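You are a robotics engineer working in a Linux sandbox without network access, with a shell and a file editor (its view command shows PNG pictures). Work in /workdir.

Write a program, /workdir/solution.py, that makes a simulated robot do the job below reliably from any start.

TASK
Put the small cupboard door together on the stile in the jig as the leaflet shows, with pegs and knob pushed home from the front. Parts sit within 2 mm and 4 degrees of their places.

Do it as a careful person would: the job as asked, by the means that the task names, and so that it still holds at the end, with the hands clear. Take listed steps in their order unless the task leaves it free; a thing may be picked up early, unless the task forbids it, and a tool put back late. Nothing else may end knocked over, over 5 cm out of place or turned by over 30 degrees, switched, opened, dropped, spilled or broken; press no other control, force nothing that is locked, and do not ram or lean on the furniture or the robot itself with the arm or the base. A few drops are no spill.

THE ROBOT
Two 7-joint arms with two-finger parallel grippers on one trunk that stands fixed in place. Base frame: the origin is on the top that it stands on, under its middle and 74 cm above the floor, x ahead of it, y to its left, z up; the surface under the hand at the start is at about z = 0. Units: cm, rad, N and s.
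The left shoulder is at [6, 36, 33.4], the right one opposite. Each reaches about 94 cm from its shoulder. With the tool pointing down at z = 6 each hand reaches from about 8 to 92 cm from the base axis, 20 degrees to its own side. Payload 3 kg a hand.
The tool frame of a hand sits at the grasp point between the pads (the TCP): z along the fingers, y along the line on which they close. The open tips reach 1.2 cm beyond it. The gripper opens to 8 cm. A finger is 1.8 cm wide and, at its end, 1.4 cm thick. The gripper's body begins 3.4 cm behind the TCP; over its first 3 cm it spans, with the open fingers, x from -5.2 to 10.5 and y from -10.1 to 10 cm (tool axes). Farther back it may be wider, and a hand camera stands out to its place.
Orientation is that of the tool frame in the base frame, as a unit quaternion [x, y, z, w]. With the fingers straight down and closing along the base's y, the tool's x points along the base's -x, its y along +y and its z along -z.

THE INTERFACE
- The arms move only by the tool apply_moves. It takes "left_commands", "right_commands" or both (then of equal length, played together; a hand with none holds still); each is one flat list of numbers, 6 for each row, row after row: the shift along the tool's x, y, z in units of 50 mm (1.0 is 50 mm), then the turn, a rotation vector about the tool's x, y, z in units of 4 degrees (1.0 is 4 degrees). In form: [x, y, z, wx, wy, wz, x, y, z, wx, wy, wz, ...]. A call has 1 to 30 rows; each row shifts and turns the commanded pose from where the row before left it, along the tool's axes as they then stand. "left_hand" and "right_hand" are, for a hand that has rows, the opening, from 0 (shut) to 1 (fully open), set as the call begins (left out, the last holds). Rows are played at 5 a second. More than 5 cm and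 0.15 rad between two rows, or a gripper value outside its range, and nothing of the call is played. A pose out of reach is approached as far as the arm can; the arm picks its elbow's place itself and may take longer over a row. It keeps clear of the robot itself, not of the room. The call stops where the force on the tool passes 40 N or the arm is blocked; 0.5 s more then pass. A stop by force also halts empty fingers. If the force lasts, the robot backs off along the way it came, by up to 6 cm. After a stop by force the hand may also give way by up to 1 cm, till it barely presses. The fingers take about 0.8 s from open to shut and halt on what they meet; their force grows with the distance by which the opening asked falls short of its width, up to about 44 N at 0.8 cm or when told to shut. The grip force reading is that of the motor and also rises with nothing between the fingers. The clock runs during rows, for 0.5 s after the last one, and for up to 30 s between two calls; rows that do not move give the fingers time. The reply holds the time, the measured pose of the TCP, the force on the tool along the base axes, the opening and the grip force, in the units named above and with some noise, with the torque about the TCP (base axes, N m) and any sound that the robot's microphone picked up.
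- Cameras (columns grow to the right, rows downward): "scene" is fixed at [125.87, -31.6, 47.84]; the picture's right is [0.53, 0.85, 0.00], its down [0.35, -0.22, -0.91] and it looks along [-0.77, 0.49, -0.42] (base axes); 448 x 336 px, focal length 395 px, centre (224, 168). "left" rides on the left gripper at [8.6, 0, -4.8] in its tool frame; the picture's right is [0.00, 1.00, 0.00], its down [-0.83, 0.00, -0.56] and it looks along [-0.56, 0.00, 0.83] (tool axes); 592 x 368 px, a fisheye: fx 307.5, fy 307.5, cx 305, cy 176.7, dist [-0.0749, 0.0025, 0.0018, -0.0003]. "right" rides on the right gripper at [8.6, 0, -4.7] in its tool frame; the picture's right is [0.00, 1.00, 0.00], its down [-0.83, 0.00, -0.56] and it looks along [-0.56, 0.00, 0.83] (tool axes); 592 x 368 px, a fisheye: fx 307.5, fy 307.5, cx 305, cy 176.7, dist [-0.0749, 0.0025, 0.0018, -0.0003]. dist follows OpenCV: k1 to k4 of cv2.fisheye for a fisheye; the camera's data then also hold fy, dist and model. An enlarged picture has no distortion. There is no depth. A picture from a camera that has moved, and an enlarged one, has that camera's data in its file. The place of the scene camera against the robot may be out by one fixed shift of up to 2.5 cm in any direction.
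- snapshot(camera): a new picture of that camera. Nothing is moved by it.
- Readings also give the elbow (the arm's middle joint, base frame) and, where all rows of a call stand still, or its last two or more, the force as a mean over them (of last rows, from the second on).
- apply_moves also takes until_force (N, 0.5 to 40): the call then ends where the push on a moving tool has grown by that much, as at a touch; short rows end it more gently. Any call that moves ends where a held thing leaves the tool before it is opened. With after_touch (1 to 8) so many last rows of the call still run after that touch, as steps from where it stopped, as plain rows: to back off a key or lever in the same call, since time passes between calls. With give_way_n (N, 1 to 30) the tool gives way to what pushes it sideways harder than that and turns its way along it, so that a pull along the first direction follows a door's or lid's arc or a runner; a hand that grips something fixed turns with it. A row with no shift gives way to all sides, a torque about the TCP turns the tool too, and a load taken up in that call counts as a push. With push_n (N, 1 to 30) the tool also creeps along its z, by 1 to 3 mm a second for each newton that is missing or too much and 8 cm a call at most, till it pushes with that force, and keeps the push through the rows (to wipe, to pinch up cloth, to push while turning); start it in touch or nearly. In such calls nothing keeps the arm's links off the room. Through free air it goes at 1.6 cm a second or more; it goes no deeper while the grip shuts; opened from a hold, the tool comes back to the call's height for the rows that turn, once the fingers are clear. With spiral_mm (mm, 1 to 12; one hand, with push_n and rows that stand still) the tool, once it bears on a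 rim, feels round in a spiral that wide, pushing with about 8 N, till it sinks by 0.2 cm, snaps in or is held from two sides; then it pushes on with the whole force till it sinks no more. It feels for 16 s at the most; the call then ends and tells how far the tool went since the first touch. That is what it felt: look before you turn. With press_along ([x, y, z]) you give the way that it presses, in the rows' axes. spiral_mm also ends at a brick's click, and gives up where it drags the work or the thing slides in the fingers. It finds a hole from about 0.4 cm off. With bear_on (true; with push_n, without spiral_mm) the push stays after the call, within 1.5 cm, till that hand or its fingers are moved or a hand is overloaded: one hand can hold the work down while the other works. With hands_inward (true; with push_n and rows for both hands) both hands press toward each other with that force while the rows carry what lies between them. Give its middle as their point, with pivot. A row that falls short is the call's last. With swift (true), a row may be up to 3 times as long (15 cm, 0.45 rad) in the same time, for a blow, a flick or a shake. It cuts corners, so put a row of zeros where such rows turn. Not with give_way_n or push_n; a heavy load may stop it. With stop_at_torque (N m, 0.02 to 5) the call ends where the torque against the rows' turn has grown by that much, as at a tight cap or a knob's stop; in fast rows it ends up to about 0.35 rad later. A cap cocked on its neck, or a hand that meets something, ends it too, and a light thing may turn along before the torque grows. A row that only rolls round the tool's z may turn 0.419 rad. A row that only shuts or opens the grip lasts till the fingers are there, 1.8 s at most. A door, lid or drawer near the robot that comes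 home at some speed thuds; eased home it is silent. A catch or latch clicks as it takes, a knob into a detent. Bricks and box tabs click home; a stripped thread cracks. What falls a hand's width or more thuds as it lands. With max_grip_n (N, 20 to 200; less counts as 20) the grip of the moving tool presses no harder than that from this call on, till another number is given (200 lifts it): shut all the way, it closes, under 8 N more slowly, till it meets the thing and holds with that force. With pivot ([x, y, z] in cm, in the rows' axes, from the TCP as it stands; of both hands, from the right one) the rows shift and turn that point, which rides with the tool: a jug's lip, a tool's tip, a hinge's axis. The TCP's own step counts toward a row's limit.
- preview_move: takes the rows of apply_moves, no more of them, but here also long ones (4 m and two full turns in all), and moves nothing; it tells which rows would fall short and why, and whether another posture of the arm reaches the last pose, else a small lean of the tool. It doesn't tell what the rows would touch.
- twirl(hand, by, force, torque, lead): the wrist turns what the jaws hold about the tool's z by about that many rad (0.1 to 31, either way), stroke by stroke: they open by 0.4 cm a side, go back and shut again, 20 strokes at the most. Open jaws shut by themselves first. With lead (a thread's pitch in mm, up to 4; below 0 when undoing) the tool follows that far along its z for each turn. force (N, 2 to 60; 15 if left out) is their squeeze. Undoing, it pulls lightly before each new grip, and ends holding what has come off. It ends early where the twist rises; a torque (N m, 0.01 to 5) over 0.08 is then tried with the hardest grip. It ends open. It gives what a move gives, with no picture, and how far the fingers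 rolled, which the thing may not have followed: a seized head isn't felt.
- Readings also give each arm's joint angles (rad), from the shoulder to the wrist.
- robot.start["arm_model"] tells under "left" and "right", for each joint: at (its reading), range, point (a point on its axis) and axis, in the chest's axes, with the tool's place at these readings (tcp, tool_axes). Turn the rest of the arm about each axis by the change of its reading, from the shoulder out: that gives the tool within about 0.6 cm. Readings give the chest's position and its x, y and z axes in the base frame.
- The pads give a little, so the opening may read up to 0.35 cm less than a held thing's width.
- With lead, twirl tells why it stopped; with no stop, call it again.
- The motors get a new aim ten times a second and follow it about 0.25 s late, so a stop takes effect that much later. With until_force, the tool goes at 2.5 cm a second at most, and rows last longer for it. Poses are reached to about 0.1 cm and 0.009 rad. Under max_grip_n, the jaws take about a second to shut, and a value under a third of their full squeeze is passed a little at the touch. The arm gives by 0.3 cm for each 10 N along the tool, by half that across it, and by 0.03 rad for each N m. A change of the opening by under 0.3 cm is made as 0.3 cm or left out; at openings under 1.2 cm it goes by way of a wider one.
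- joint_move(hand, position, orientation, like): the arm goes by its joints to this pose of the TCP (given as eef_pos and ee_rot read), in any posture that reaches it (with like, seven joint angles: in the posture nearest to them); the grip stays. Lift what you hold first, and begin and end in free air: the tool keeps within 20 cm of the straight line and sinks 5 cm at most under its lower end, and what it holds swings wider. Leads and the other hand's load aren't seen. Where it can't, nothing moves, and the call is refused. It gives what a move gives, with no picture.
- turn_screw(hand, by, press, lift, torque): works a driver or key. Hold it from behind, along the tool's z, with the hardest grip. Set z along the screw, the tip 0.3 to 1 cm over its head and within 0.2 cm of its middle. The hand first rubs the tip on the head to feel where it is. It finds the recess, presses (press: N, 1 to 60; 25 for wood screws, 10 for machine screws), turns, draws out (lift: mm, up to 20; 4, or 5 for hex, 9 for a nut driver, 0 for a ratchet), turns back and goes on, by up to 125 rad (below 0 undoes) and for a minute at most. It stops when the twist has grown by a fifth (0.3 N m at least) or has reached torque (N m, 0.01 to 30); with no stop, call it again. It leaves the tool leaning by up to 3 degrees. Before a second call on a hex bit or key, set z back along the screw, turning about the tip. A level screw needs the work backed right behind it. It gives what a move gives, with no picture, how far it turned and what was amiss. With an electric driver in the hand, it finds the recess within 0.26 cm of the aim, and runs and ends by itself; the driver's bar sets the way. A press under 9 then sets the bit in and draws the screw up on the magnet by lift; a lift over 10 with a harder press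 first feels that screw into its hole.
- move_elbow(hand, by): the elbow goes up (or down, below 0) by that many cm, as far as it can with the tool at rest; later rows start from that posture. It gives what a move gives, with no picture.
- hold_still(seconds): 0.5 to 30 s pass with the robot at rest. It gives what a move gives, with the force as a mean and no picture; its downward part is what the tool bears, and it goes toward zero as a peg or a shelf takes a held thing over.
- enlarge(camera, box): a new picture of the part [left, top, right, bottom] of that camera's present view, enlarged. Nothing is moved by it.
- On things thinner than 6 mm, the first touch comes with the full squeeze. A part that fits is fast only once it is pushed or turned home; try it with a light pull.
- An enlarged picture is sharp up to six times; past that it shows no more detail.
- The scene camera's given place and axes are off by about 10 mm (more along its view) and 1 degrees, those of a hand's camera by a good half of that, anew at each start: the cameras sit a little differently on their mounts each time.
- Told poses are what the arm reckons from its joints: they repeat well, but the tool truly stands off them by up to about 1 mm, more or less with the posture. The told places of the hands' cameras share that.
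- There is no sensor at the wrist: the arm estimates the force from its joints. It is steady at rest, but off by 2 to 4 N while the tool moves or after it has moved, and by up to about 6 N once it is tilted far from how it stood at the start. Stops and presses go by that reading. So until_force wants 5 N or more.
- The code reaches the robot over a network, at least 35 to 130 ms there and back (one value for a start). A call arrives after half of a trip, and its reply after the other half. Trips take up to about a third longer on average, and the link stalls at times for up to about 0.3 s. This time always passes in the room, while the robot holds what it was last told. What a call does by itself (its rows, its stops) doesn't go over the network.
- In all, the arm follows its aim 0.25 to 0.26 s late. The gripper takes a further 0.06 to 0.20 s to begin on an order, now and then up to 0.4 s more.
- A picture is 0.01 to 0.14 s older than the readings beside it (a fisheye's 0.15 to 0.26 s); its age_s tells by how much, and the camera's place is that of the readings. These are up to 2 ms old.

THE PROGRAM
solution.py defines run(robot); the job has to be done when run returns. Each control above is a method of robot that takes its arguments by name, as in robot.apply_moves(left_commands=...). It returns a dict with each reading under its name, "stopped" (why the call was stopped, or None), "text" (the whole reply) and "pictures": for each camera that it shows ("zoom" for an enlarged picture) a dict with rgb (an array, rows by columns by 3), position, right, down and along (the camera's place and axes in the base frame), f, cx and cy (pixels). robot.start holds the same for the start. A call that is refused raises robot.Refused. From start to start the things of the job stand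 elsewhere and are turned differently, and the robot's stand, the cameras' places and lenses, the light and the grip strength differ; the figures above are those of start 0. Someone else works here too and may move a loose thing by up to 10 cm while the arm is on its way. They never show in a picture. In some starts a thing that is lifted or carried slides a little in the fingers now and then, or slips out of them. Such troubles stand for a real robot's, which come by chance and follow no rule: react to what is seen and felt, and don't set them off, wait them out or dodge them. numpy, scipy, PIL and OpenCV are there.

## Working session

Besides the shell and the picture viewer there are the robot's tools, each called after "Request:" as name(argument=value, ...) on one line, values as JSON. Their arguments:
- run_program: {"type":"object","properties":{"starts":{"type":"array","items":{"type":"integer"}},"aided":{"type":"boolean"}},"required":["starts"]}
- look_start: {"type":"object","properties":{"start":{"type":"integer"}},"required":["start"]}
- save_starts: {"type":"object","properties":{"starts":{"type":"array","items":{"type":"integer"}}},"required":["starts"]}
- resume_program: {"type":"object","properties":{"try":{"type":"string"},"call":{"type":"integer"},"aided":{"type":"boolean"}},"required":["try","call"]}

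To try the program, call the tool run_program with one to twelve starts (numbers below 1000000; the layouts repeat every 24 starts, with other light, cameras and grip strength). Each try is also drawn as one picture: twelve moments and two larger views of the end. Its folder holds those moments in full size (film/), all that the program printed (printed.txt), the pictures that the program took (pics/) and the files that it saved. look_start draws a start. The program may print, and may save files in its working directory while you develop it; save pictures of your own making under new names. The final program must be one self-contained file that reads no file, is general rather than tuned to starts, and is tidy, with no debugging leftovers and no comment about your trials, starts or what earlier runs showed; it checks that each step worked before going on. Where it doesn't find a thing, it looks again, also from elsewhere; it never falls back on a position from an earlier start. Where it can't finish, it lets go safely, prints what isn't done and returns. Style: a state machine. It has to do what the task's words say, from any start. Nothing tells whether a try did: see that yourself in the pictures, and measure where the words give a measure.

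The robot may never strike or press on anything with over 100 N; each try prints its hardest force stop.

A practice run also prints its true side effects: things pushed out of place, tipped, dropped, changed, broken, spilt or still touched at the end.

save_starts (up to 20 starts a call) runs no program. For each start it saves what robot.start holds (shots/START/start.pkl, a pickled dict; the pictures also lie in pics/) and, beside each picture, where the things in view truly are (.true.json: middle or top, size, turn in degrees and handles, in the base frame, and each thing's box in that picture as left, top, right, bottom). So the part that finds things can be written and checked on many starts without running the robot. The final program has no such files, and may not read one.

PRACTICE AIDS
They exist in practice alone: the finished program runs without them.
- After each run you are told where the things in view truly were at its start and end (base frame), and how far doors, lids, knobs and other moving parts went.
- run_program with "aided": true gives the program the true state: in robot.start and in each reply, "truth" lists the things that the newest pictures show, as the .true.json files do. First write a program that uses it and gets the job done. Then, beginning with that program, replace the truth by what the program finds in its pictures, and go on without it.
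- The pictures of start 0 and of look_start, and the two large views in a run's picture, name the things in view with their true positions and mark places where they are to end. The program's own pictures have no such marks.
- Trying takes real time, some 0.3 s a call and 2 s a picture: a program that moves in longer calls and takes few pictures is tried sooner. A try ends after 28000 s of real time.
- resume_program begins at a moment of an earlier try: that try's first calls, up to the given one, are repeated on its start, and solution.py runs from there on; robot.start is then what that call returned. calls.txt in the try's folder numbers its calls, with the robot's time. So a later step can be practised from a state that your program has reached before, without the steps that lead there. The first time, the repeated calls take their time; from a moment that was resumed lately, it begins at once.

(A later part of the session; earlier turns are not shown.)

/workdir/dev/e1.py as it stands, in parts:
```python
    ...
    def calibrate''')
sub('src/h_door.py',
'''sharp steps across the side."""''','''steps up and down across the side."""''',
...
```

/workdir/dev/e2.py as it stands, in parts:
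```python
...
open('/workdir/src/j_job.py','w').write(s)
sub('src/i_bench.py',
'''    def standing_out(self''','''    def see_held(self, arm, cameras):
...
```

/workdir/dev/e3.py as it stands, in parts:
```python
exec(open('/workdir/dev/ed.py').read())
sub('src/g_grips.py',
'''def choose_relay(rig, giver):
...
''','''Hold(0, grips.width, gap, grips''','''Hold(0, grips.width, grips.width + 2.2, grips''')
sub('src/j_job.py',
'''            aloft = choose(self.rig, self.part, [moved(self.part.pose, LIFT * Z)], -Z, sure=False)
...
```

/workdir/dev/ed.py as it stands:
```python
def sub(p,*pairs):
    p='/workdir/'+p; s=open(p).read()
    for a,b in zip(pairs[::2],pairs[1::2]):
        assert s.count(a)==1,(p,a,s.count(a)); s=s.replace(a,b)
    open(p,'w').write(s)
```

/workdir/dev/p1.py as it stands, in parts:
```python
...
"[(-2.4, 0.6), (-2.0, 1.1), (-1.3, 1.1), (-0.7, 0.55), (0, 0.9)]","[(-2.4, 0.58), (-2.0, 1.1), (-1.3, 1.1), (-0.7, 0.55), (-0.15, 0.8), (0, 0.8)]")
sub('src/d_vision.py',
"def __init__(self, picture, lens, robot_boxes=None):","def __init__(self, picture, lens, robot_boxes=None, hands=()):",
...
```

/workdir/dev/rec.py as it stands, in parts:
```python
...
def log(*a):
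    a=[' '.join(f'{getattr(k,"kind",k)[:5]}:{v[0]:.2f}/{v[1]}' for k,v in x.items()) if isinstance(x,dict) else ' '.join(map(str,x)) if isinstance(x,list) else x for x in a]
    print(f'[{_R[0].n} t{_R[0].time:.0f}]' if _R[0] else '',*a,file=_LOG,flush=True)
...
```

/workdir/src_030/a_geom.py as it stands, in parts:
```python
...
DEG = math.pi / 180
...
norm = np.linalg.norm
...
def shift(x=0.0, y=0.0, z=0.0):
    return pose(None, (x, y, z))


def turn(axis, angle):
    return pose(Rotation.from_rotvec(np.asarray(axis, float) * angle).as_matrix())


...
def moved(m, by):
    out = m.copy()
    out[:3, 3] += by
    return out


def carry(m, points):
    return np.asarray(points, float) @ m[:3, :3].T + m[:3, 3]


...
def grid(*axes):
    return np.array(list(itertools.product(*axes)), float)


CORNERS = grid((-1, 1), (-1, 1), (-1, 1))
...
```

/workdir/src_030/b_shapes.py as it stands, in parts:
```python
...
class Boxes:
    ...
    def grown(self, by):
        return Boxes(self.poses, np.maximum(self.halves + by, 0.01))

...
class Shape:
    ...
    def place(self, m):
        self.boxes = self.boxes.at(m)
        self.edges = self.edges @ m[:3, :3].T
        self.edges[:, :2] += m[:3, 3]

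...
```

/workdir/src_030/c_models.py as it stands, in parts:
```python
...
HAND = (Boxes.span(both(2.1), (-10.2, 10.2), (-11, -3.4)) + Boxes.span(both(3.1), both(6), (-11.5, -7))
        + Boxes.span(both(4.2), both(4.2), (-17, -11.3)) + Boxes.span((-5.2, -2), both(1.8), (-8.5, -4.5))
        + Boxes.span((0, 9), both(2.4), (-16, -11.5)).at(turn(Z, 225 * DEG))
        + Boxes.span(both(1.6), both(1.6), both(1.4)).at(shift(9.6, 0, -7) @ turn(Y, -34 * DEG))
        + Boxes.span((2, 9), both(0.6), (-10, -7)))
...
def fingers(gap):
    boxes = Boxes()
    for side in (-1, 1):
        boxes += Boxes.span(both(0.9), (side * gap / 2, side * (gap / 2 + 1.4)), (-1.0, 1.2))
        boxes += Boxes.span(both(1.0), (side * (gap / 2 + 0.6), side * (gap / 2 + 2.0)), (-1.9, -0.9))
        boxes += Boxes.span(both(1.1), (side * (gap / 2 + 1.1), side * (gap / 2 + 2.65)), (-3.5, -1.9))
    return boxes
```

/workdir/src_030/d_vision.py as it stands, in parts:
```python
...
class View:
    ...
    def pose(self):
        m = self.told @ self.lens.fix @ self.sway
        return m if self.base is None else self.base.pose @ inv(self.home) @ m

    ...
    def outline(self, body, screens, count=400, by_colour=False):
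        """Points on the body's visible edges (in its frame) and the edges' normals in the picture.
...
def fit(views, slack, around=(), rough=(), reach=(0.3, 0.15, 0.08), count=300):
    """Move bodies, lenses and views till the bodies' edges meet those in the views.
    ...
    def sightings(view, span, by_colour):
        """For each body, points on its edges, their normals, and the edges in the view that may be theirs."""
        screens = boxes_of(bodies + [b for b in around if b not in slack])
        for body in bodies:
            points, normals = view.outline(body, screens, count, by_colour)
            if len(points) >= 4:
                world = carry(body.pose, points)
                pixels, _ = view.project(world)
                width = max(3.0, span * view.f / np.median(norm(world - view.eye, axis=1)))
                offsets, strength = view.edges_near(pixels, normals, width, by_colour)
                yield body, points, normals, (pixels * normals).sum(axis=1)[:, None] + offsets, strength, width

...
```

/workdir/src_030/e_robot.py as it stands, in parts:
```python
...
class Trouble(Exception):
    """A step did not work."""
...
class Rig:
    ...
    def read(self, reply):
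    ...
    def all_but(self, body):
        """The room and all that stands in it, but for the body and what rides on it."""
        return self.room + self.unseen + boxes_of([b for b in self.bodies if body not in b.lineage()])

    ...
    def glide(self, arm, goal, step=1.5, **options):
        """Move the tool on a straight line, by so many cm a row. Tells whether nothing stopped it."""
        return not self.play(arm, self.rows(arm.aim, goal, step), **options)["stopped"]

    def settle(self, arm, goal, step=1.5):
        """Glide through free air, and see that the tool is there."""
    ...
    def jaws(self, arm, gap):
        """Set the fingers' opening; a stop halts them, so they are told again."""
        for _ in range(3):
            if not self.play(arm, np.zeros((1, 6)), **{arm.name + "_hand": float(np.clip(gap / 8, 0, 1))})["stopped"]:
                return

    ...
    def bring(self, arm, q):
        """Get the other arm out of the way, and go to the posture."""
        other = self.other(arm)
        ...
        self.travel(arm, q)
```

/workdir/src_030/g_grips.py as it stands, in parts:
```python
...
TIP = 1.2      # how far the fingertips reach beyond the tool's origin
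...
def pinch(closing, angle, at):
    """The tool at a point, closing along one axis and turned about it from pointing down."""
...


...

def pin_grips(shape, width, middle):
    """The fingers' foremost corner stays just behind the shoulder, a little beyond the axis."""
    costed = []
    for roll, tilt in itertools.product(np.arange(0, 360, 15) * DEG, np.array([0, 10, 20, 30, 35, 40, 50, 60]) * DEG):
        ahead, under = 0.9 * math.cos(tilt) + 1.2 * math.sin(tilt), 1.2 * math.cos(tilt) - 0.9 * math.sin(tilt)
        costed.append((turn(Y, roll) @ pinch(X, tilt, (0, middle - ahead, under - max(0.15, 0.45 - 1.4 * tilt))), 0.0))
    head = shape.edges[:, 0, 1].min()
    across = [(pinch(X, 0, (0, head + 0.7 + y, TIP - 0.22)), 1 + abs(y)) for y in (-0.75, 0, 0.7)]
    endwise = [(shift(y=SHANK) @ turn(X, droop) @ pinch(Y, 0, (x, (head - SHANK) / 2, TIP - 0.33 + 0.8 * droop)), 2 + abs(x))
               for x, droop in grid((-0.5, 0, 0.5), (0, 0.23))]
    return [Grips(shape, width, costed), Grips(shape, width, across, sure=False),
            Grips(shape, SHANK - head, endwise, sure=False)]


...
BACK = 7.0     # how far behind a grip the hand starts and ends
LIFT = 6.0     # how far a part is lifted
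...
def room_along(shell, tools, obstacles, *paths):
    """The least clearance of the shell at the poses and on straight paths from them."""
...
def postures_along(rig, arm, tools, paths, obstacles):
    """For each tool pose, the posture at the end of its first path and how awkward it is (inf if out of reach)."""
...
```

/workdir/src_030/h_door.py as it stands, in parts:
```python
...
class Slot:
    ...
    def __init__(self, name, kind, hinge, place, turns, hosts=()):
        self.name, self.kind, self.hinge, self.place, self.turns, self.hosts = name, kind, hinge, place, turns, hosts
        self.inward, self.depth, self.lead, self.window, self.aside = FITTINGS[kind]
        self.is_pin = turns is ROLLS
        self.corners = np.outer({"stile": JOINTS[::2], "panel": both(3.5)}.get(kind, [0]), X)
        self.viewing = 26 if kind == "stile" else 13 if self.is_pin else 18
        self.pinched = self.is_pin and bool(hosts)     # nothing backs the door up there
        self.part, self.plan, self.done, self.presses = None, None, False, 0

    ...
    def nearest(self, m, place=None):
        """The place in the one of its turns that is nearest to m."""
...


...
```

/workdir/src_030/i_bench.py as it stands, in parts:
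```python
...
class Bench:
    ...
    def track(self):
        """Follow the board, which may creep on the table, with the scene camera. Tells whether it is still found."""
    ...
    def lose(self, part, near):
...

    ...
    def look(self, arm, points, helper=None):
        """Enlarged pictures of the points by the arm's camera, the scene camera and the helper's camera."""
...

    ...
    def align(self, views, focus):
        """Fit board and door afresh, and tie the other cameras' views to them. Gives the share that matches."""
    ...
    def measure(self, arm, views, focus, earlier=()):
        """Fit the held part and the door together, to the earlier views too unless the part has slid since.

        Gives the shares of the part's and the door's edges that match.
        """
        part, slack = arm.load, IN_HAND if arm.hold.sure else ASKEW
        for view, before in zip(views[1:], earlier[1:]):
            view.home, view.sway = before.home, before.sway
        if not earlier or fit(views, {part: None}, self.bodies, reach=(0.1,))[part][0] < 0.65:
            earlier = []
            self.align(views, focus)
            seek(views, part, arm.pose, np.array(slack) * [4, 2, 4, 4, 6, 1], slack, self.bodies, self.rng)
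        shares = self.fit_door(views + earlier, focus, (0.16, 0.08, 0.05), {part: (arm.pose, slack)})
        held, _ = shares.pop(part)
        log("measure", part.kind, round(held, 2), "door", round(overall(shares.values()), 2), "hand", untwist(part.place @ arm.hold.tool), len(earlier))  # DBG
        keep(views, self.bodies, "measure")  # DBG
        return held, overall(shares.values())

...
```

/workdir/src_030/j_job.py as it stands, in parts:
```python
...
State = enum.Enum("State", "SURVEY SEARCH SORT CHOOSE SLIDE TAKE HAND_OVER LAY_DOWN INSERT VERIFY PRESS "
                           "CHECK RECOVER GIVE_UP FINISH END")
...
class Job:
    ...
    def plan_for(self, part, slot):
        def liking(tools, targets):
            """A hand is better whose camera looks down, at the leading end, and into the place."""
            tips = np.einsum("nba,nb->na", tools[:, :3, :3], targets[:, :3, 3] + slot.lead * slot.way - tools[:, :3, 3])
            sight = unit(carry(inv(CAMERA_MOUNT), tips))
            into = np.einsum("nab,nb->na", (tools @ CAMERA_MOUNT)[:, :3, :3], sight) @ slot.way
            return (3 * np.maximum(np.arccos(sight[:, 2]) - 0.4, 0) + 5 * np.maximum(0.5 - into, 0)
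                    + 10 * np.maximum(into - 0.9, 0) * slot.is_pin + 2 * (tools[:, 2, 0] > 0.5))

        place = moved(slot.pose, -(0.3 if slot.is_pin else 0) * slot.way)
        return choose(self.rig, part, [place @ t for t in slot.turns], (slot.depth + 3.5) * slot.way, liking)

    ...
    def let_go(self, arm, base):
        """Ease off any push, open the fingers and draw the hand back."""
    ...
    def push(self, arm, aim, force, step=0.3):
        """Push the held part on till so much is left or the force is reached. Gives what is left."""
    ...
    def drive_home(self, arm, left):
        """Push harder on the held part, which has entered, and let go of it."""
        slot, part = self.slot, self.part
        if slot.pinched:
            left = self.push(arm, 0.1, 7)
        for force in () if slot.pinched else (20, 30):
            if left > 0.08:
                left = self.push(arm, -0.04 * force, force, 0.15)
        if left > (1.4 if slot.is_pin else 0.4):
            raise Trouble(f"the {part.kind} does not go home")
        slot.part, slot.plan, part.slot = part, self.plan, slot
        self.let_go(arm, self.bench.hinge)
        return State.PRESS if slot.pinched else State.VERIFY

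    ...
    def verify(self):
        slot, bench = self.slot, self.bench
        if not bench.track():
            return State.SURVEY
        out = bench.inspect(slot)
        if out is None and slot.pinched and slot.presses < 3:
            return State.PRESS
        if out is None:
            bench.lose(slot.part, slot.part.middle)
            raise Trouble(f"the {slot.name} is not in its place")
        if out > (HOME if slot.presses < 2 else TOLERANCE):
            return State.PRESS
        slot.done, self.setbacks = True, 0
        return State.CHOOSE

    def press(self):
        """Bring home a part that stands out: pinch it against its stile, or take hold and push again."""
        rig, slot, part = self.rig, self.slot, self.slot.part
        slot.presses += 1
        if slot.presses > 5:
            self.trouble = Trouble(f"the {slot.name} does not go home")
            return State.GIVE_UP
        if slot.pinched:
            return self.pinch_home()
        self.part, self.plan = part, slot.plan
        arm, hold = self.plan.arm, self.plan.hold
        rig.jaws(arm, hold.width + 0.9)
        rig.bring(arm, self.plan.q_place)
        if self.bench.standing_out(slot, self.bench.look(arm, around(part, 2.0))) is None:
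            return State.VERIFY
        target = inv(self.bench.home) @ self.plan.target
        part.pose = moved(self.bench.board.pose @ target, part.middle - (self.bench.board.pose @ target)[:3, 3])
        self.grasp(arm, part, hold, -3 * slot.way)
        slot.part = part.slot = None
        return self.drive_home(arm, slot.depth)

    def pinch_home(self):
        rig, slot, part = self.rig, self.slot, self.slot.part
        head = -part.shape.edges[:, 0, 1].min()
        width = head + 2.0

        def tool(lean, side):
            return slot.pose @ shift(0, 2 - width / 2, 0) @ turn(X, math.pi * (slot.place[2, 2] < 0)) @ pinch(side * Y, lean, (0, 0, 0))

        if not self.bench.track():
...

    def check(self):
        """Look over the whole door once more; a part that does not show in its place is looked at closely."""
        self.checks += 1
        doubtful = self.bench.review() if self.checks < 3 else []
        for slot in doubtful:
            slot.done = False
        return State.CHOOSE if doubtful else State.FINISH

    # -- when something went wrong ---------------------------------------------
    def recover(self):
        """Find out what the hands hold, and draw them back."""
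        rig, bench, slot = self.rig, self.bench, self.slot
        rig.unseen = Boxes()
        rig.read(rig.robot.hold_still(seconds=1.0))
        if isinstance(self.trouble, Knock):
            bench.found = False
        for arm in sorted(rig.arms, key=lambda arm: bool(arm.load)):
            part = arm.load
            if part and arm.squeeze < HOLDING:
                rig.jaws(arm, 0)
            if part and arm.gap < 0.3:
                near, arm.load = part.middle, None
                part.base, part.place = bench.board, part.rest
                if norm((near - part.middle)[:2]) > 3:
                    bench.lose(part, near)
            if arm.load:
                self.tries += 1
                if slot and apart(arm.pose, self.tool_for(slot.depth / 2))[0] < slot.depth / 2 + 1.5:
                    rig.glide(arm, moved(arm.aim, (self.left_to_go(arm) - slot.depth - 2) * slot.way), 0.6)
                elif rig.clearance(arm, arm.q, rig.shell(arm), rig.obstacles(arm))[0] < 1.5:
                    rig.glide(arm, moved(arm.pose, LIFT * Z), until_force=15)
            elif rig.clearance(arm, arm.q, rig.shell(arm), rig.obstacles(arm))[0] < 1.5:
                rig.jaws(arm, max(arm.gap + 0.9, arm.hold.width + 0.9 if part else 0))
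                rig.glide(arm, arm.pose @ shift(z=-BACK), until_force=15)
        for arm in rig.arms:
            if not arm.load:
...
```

```bash
cd /workdir; export OMP_NUM_THREADS=1; sed -n 1,60p src/d_vision.py; python3 - <<'E'
exec(open('dev/ed.py').read())
sub('src/d_vision.py','''        for body in bodies:
            points, normals = view.outline(body, screens, count, by_colour)
''','''        for body in (b for b in bodies if b is not view.stale):
            points, normals = view.outline(body, screens, count, by_colour)
''')
sub('src/i_bench.py','''        """Fit the held part and the door together, to the earlier views too unless the part has slid since.
''','''        """Fit the held part and the door together; earlier views count for the part unless it has slid since.
''','''        if not earlier or fit(views, {part: None}, self.bodies, reach=(0.1,))[part][0] < 0.65:
            earlier = []
            self.align(views, focus)
''','''        if not earlier:
            self.align(views, focus)
        if not earlier or fit(views, {part: None}, self.bodies, reach=(0.1,))[part][0] < 0.65:
            for view in earlier:
                view.stale = part
''','''views + earlier, focus, (0.16''','''[*views, *earlier], focus, (0.16''')
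sub('src/h_door.py','''        self.part, self.plan, self.done''','''        self.pushes = ([(7, 0.1)] if self.pinched else [(10, 0.4), (20, 0.4)] if self.is_pin
                       else [(20, -0.8), (30, -1.2)])     # after entering: a force, and how much is to be left
        self.part, self.plan, self.done''')
s=open('src/j_job.py').read()
a=s.index('    def pinch_home(self):'); b=s.index('    def check(self):')
s=s[:a]+'''    def reach_pin(self, tools, costs, gap):
        """Bring a hand to the best of the tool poses, which are given against the slot's place. Gives the arm."""
        rig, slot, tools = self.rig, self.slot, np.array(tools)
        poses, plans = slot.pose @ tools, []
        backs = -BACK * poses[:, :3, 2]
        free = room_along(HAND.grown(0.25) + fingers(gap), poses, rig.all_but(slot.part), backs) > 0.05
        for arm in rig.arms:
            q, awkward = postures_along(rig, arm, poses, [backs], rig.all_but(arm))
            plans += zip(np.where(free, costs + awkward, np.inf), itertools.repeat(arm), q, tools)
        cost, arm, q, tool = min(plans, key=lambda plan: plan[0])
        if not np.isfinite(cost):
            raise Trouble(f"no hand reaches the {slot.name}")
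        rig.jaws(arm, gap)
        rig.bring(arm, q)
        if self.bench.align(self.bench.look(arm, carry(slot.pose, CORNERS * [5, 4, 3])), slot.pose) < 0.45:
            raise Trouble("the door does not show clearly")
        rig.settle(arm, slot.pose @ tool @ shift(z=-4))
        if not rig.glide(arm, slot.pose @ tool, 0.5, until_force=9):
            raise Trouble(f"the hand met something at the {slot.name}")
        return arm

    def pinch_home(self, head):
        """Squeeze a pin, whose head is so long, and its stile together."""
        rig, slot, width = self.rig, self.slot, head + 2.0
        over = shift(0, 2 - width / 2, 0) @ turn(X, math.pi * (slot.place[2, 2] < 0))
        ways = grid((0, -0.3, 0.3), (-1, 1))
        arm = self.reach_pin([over @ pinch(side * Y, lean, (0, 0, 0)) for lean, side in ways], abs(ways[:, 0]), width + 3.4)
        rig.jaws(arm, 0)
        rig.read(rig.robot.hold_still(seconds=0.7))
        log("pinched", arm.name, arm.gap, width, arm.force @ self.bench.hinge.pose[:3, :3])  # DBG
        there = arm.gap > width - 0.5
        rig.jaws(arm, width + 2.0)
        rig.glide(arm, arm.aim @ shift(z=-BACK))
        if not there:
            self.bench.lose(slot.part, slot.part.middle)
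            raise Trouble(f"the {slot.name} is not in its hole")

    def poke_home(self, head):
        """Push on the end of a pin, whose head is so long, with the edge of the shut fingers."""
        rig, slot = self.rig, self.slot
        ways = grid(np.array([35, 40, 45, 50, 60]) * DEG, (0, math.pi))
        tools = [shift(y=-head - 2) @ edgewise(tilt) @ turn(Z, flip) for tilt, flip in ways]
        arm = self.reach_pin(tools, abs(ways[:, 0] - 45 * DEG), 0)
        start, force = arm.aim, 2 + 5 * slot.presses
        rig.glide(arm, moved(start, (2.1 + 0.04 * force) * slot.way), 0.15, until_force=force)
        log("poked", arm.name, (arm.middle - start[:3, 3]) @ self.bench.hinge.pose[:3, :3], arm.force @ self.bench.hinge.pose[:3, :3])  # DBG
        rig.glide(arm, start, 0.7)
        rig.glide(arm, start @ shift(z=-BACK))

'''+s[b:]
open('src/j_job.py','w').write(s)
sub('src/j_job.py','''        """Bring home a part that stands out: pinch it against its stile, or take hold and push again."""''','''        """Bring home a part that stands out: pinch or poke a pin, take hold of any other and push again."""''',
'''        if slot.pinched:
            return self.pinch_home()
''','''        if slot.is_pin:
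            if not self.bench.track():
                return State.SURVEY
            (self.pinch_home if slot.pinched else self.poke_home)(-part.shape.edges[:, 0, 1].min())
            part.pose = slot.nearest(part.pose, slot.pose)
            return State.VERIFY
''','''        if slot.pinched:
            left = self.push(arm, 0.1, 7)
        for force in () if slot.pinched else (20, 30):
            if left > 0.08:
                left = self.push(arm, -0.04 * force, force, 0.15)
''','''        for force, aim in slot.pushes:
            if left > max(1.5 * aim, 0.08):
                left = self.push(arm, aim, force, 0.15)
''','''        slot.part, slot.plan, part.slot = part, self.plan, slot
''','''        slot.part, part.slot = part, slot
        slot.plan = self.plan._replace(hold=arm.hold) if arm.hold.sure else self.plan
''','''return State.PRESS if slot.pinched else State.VERIFY''','''return State.PRESS if slot.is_pin else State.VERIFY''',
'''        if out is None and slot.pinched and slot.presses < 3:''','''        if out is None and slot.is_pin and slot.presses < 3:''',
'''        place = moved(slot.pose, -(0.3 if slot.is_pin else 0) * slot.way)''','''        place = moved(slot.pose, -slot.is_pin * (0.9 if part.base in self.rig.arms else 0.3) * slot.way)''',
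'''            if arm.load:
                self.tries += 1
''','''            elif part and abs(arm.gap - arm.hold.width) > 0.5 and self.over_rest(part):
                rig.glide(arm, moved(arm.pose, -LIFT * Z), 0.4, until_force=5)
                self.let_go(arm, bench.board)
                part.place = part.rest
            if arm.load:
                self.tries += 1
''','''                near, arm.load = part.middle, None
                part.base, part.place = bench.board, part.rest
                if norm((near - part.middle)[:2]) > 3:
                    bench.lose(part, near)
''','''                if not self.over_rest(part):
                    bench.lose(part, part.middle)
                part.base, part.place, arm.load = bench.board, part.rest, None
''','''    def recover(self):
        """Find out what the hands hold, and draw them back."""''','''    def over_rest(self, part):
        return norm((part.middle - carry(self.bench.board.pose, part.rest[:3, 3]))[:2]) < 3

    def recover(self):
        """Find out what the hands hold, and draw them back. A part that slips as it is lifted is set down again."""''')
sub('src/g_grips.py','''def pin_grips(shape, width, middle):
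    """The fingers' foremost corner stays just behind the shoulder, a little beyond the axis."""
    costed = []
    for roll, tilt in itertools.product(np.arange(0, 360, 15) * DEG, np.array([0, 10, 20, 30, 35, 40, 50, 60]) * DEG):
        ahead, under = 0.9 * math.cos(tilt) + 1.2 * math.sin(tilt), 1.2 * math.cos(tilt) - 0.9 * math.sin(tilt)
        costed.append((turn(Y, roll) @ pinch(X, tilt, (0, middle - ahead, under - max(0.15, 0.45 - 1.4 * tilt))), 0.0))
''','''def edgewise(tilt):
    """The tool leaning toward +y, with the fingers' foremost edge along x through the origin."""
    return pinch(X, tilt, (0, -0.9 * math.cos(tilt) - TIP * math.sin(tilt), TIP * math.cos(tilt) - 0.9 * math.sin(tilt)))


def pin_grips(shape, width, middle):
    """The fingers' foremost edge stays behind the shoulder, a little beyond the axis."""
    costed = [(turn(Y, roll) @ shift(0, middle, -max(0.15, 0.45 - 1.4 * tilt)) @ edgewise(tilt), 0.0)
              for roll, tilt in grid(range(0, 360, 15), (0, 10, 20, 30, 35, 40, 50, 60)) * DEG]
''')
E
```

```text
# ----------------------------------------------------------------------------
# Pictures and the fitting of shapes to their edges
# ----------------------------------------------------------------------------
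class Lens:
    """How a camera truly sits against its told pose, and the board's warmth in it."""

    def __init__(self):
        self.fix, self.blue = np.eye(4), -0.24


class View:
    """One picture as that of a pinhole camera."""

    def __init__(self, picture, lens, robot_boxes=None, hands=()):
        rgb = np.asarray(picture["rgb"])
        self.f, self.centre = float(picture["f"]), np.array([picture["cx"], picture["cy"]]) - 0.5
        self.valid = np.ones(rgb.shape[:2], bool)
        if picture.get("model") == "fisheye":
            old = np.array([[self.f, 0, self.centre[0]], [0, picture["fy"], self.centre[1]], [0, 0, 1]])
            self.f, self.centre = 0.8 * self.f, np.array([400.0, 260.0])
            new = np.array([[self.f, 0, self.centre[0]], [0, self.f, self.centre[1]], [0, 0, 1]])
            maps = cv2.fisheye.initUndistortRectifyMap(old, np.array(picture["dist"], float), np.eye(3),
                                                       new, (800, 520), cv2.CV_32FC1)
            self.valid = cv2.remap(np.ones(rgb.shape[:2], np.float32), *maps, cv2.INTER_LINEAR) > 0.99
            rgb = cv2.remap(rgb, *maps, cv2.INTER_LINEAR)
        self.rgb, self.lens = rgb, lens
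        self.robot_boxes = Boxes() if robot_boxes is None else robot_boxes
        axes = np.column_stack([picture["right"], picture["down"], picture["along"]])
        self.told = pose(Rotation.from_matrix(axes).as_matrix(), picture["position"])
        self.sway, self.base, self.home = np.eye(4), None, None
        self.hands = {hand: hand.place for hand in hands}
        soft = cv2.GaussianBlur(rgb.astype(np.float32), (0, 0), 0.7)
        logs = np.log(soft + 12)
        self.warmth = logs[..., 0] - logs[..., 2]
        self.redness = logs[..., 0] - logs[..., 1]
        self.light = soft.mean(axis=2)
        self.layers = np.dstack([np.sqrt(self.light + 8) / 7, self.warmth, self.redness])

    @property
    def pose(self):
        m = self.told @ self.lens.fix @ self.sway
        return m if self.base is None else self.base.pose @ inv(self.home) @ m

    def ride(self, base, home):
        """From now on keep to the body as it was seen at its home pose."""
        self.base, self.home = base, home
        return self

    @property
    def eye(self):
        return self.pose[:3, 3]

    def project(self, points):
        """Pixels of the points, and which of them are in the picture."""
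        p = carry(inv(self.pose), points)
        pixels = self.centre + self.f * p[..., :2] / np.maximum(p[..., 2:], 0.5)
        rows, columns = self.valid.shape
        inside = ((p[..., 2] > 0.5) & (pixels[..., 0] > 1) & (pixels[..., 1] > 1)
```

```bash
cd /workdir && ls && wc -l src/*.py && cat dev/build.sh && grep -n "stale" src/*.py
```

```text
__pycache__
dev
pics
runs
shots
solution.py
src
src_018
src_019
src_022
src_030
start0
   156 src/a_geom.py
   210 src/b_shapes.py
   127 src/c_models.py
   241 src/d_vision.py
   332 src/e_robot.py
   232 src/f_find.py
   344 src/g_grips.py
   125 src/h_door.py
   412 src/i_bench.py
   557 src/j_job.py
  2736 total
#!/bin/sh
# usage: build.sh [extra files appended before the recorder]; "final" builds without the recorder
cd /workdir
if [ "$1" = final ]; then cat src/*.py | grep -v '# DBG' > solution.py; else cat src/*.py "$@" dev/rec.py > solution.py; fi
python3 -m py_compile solution.py && wc -l solution.py
src/d_vision.py:196:        for body in (b for b in bodies if b is not view.stale):
src/i_bench.py:348:                view.stale = part
```

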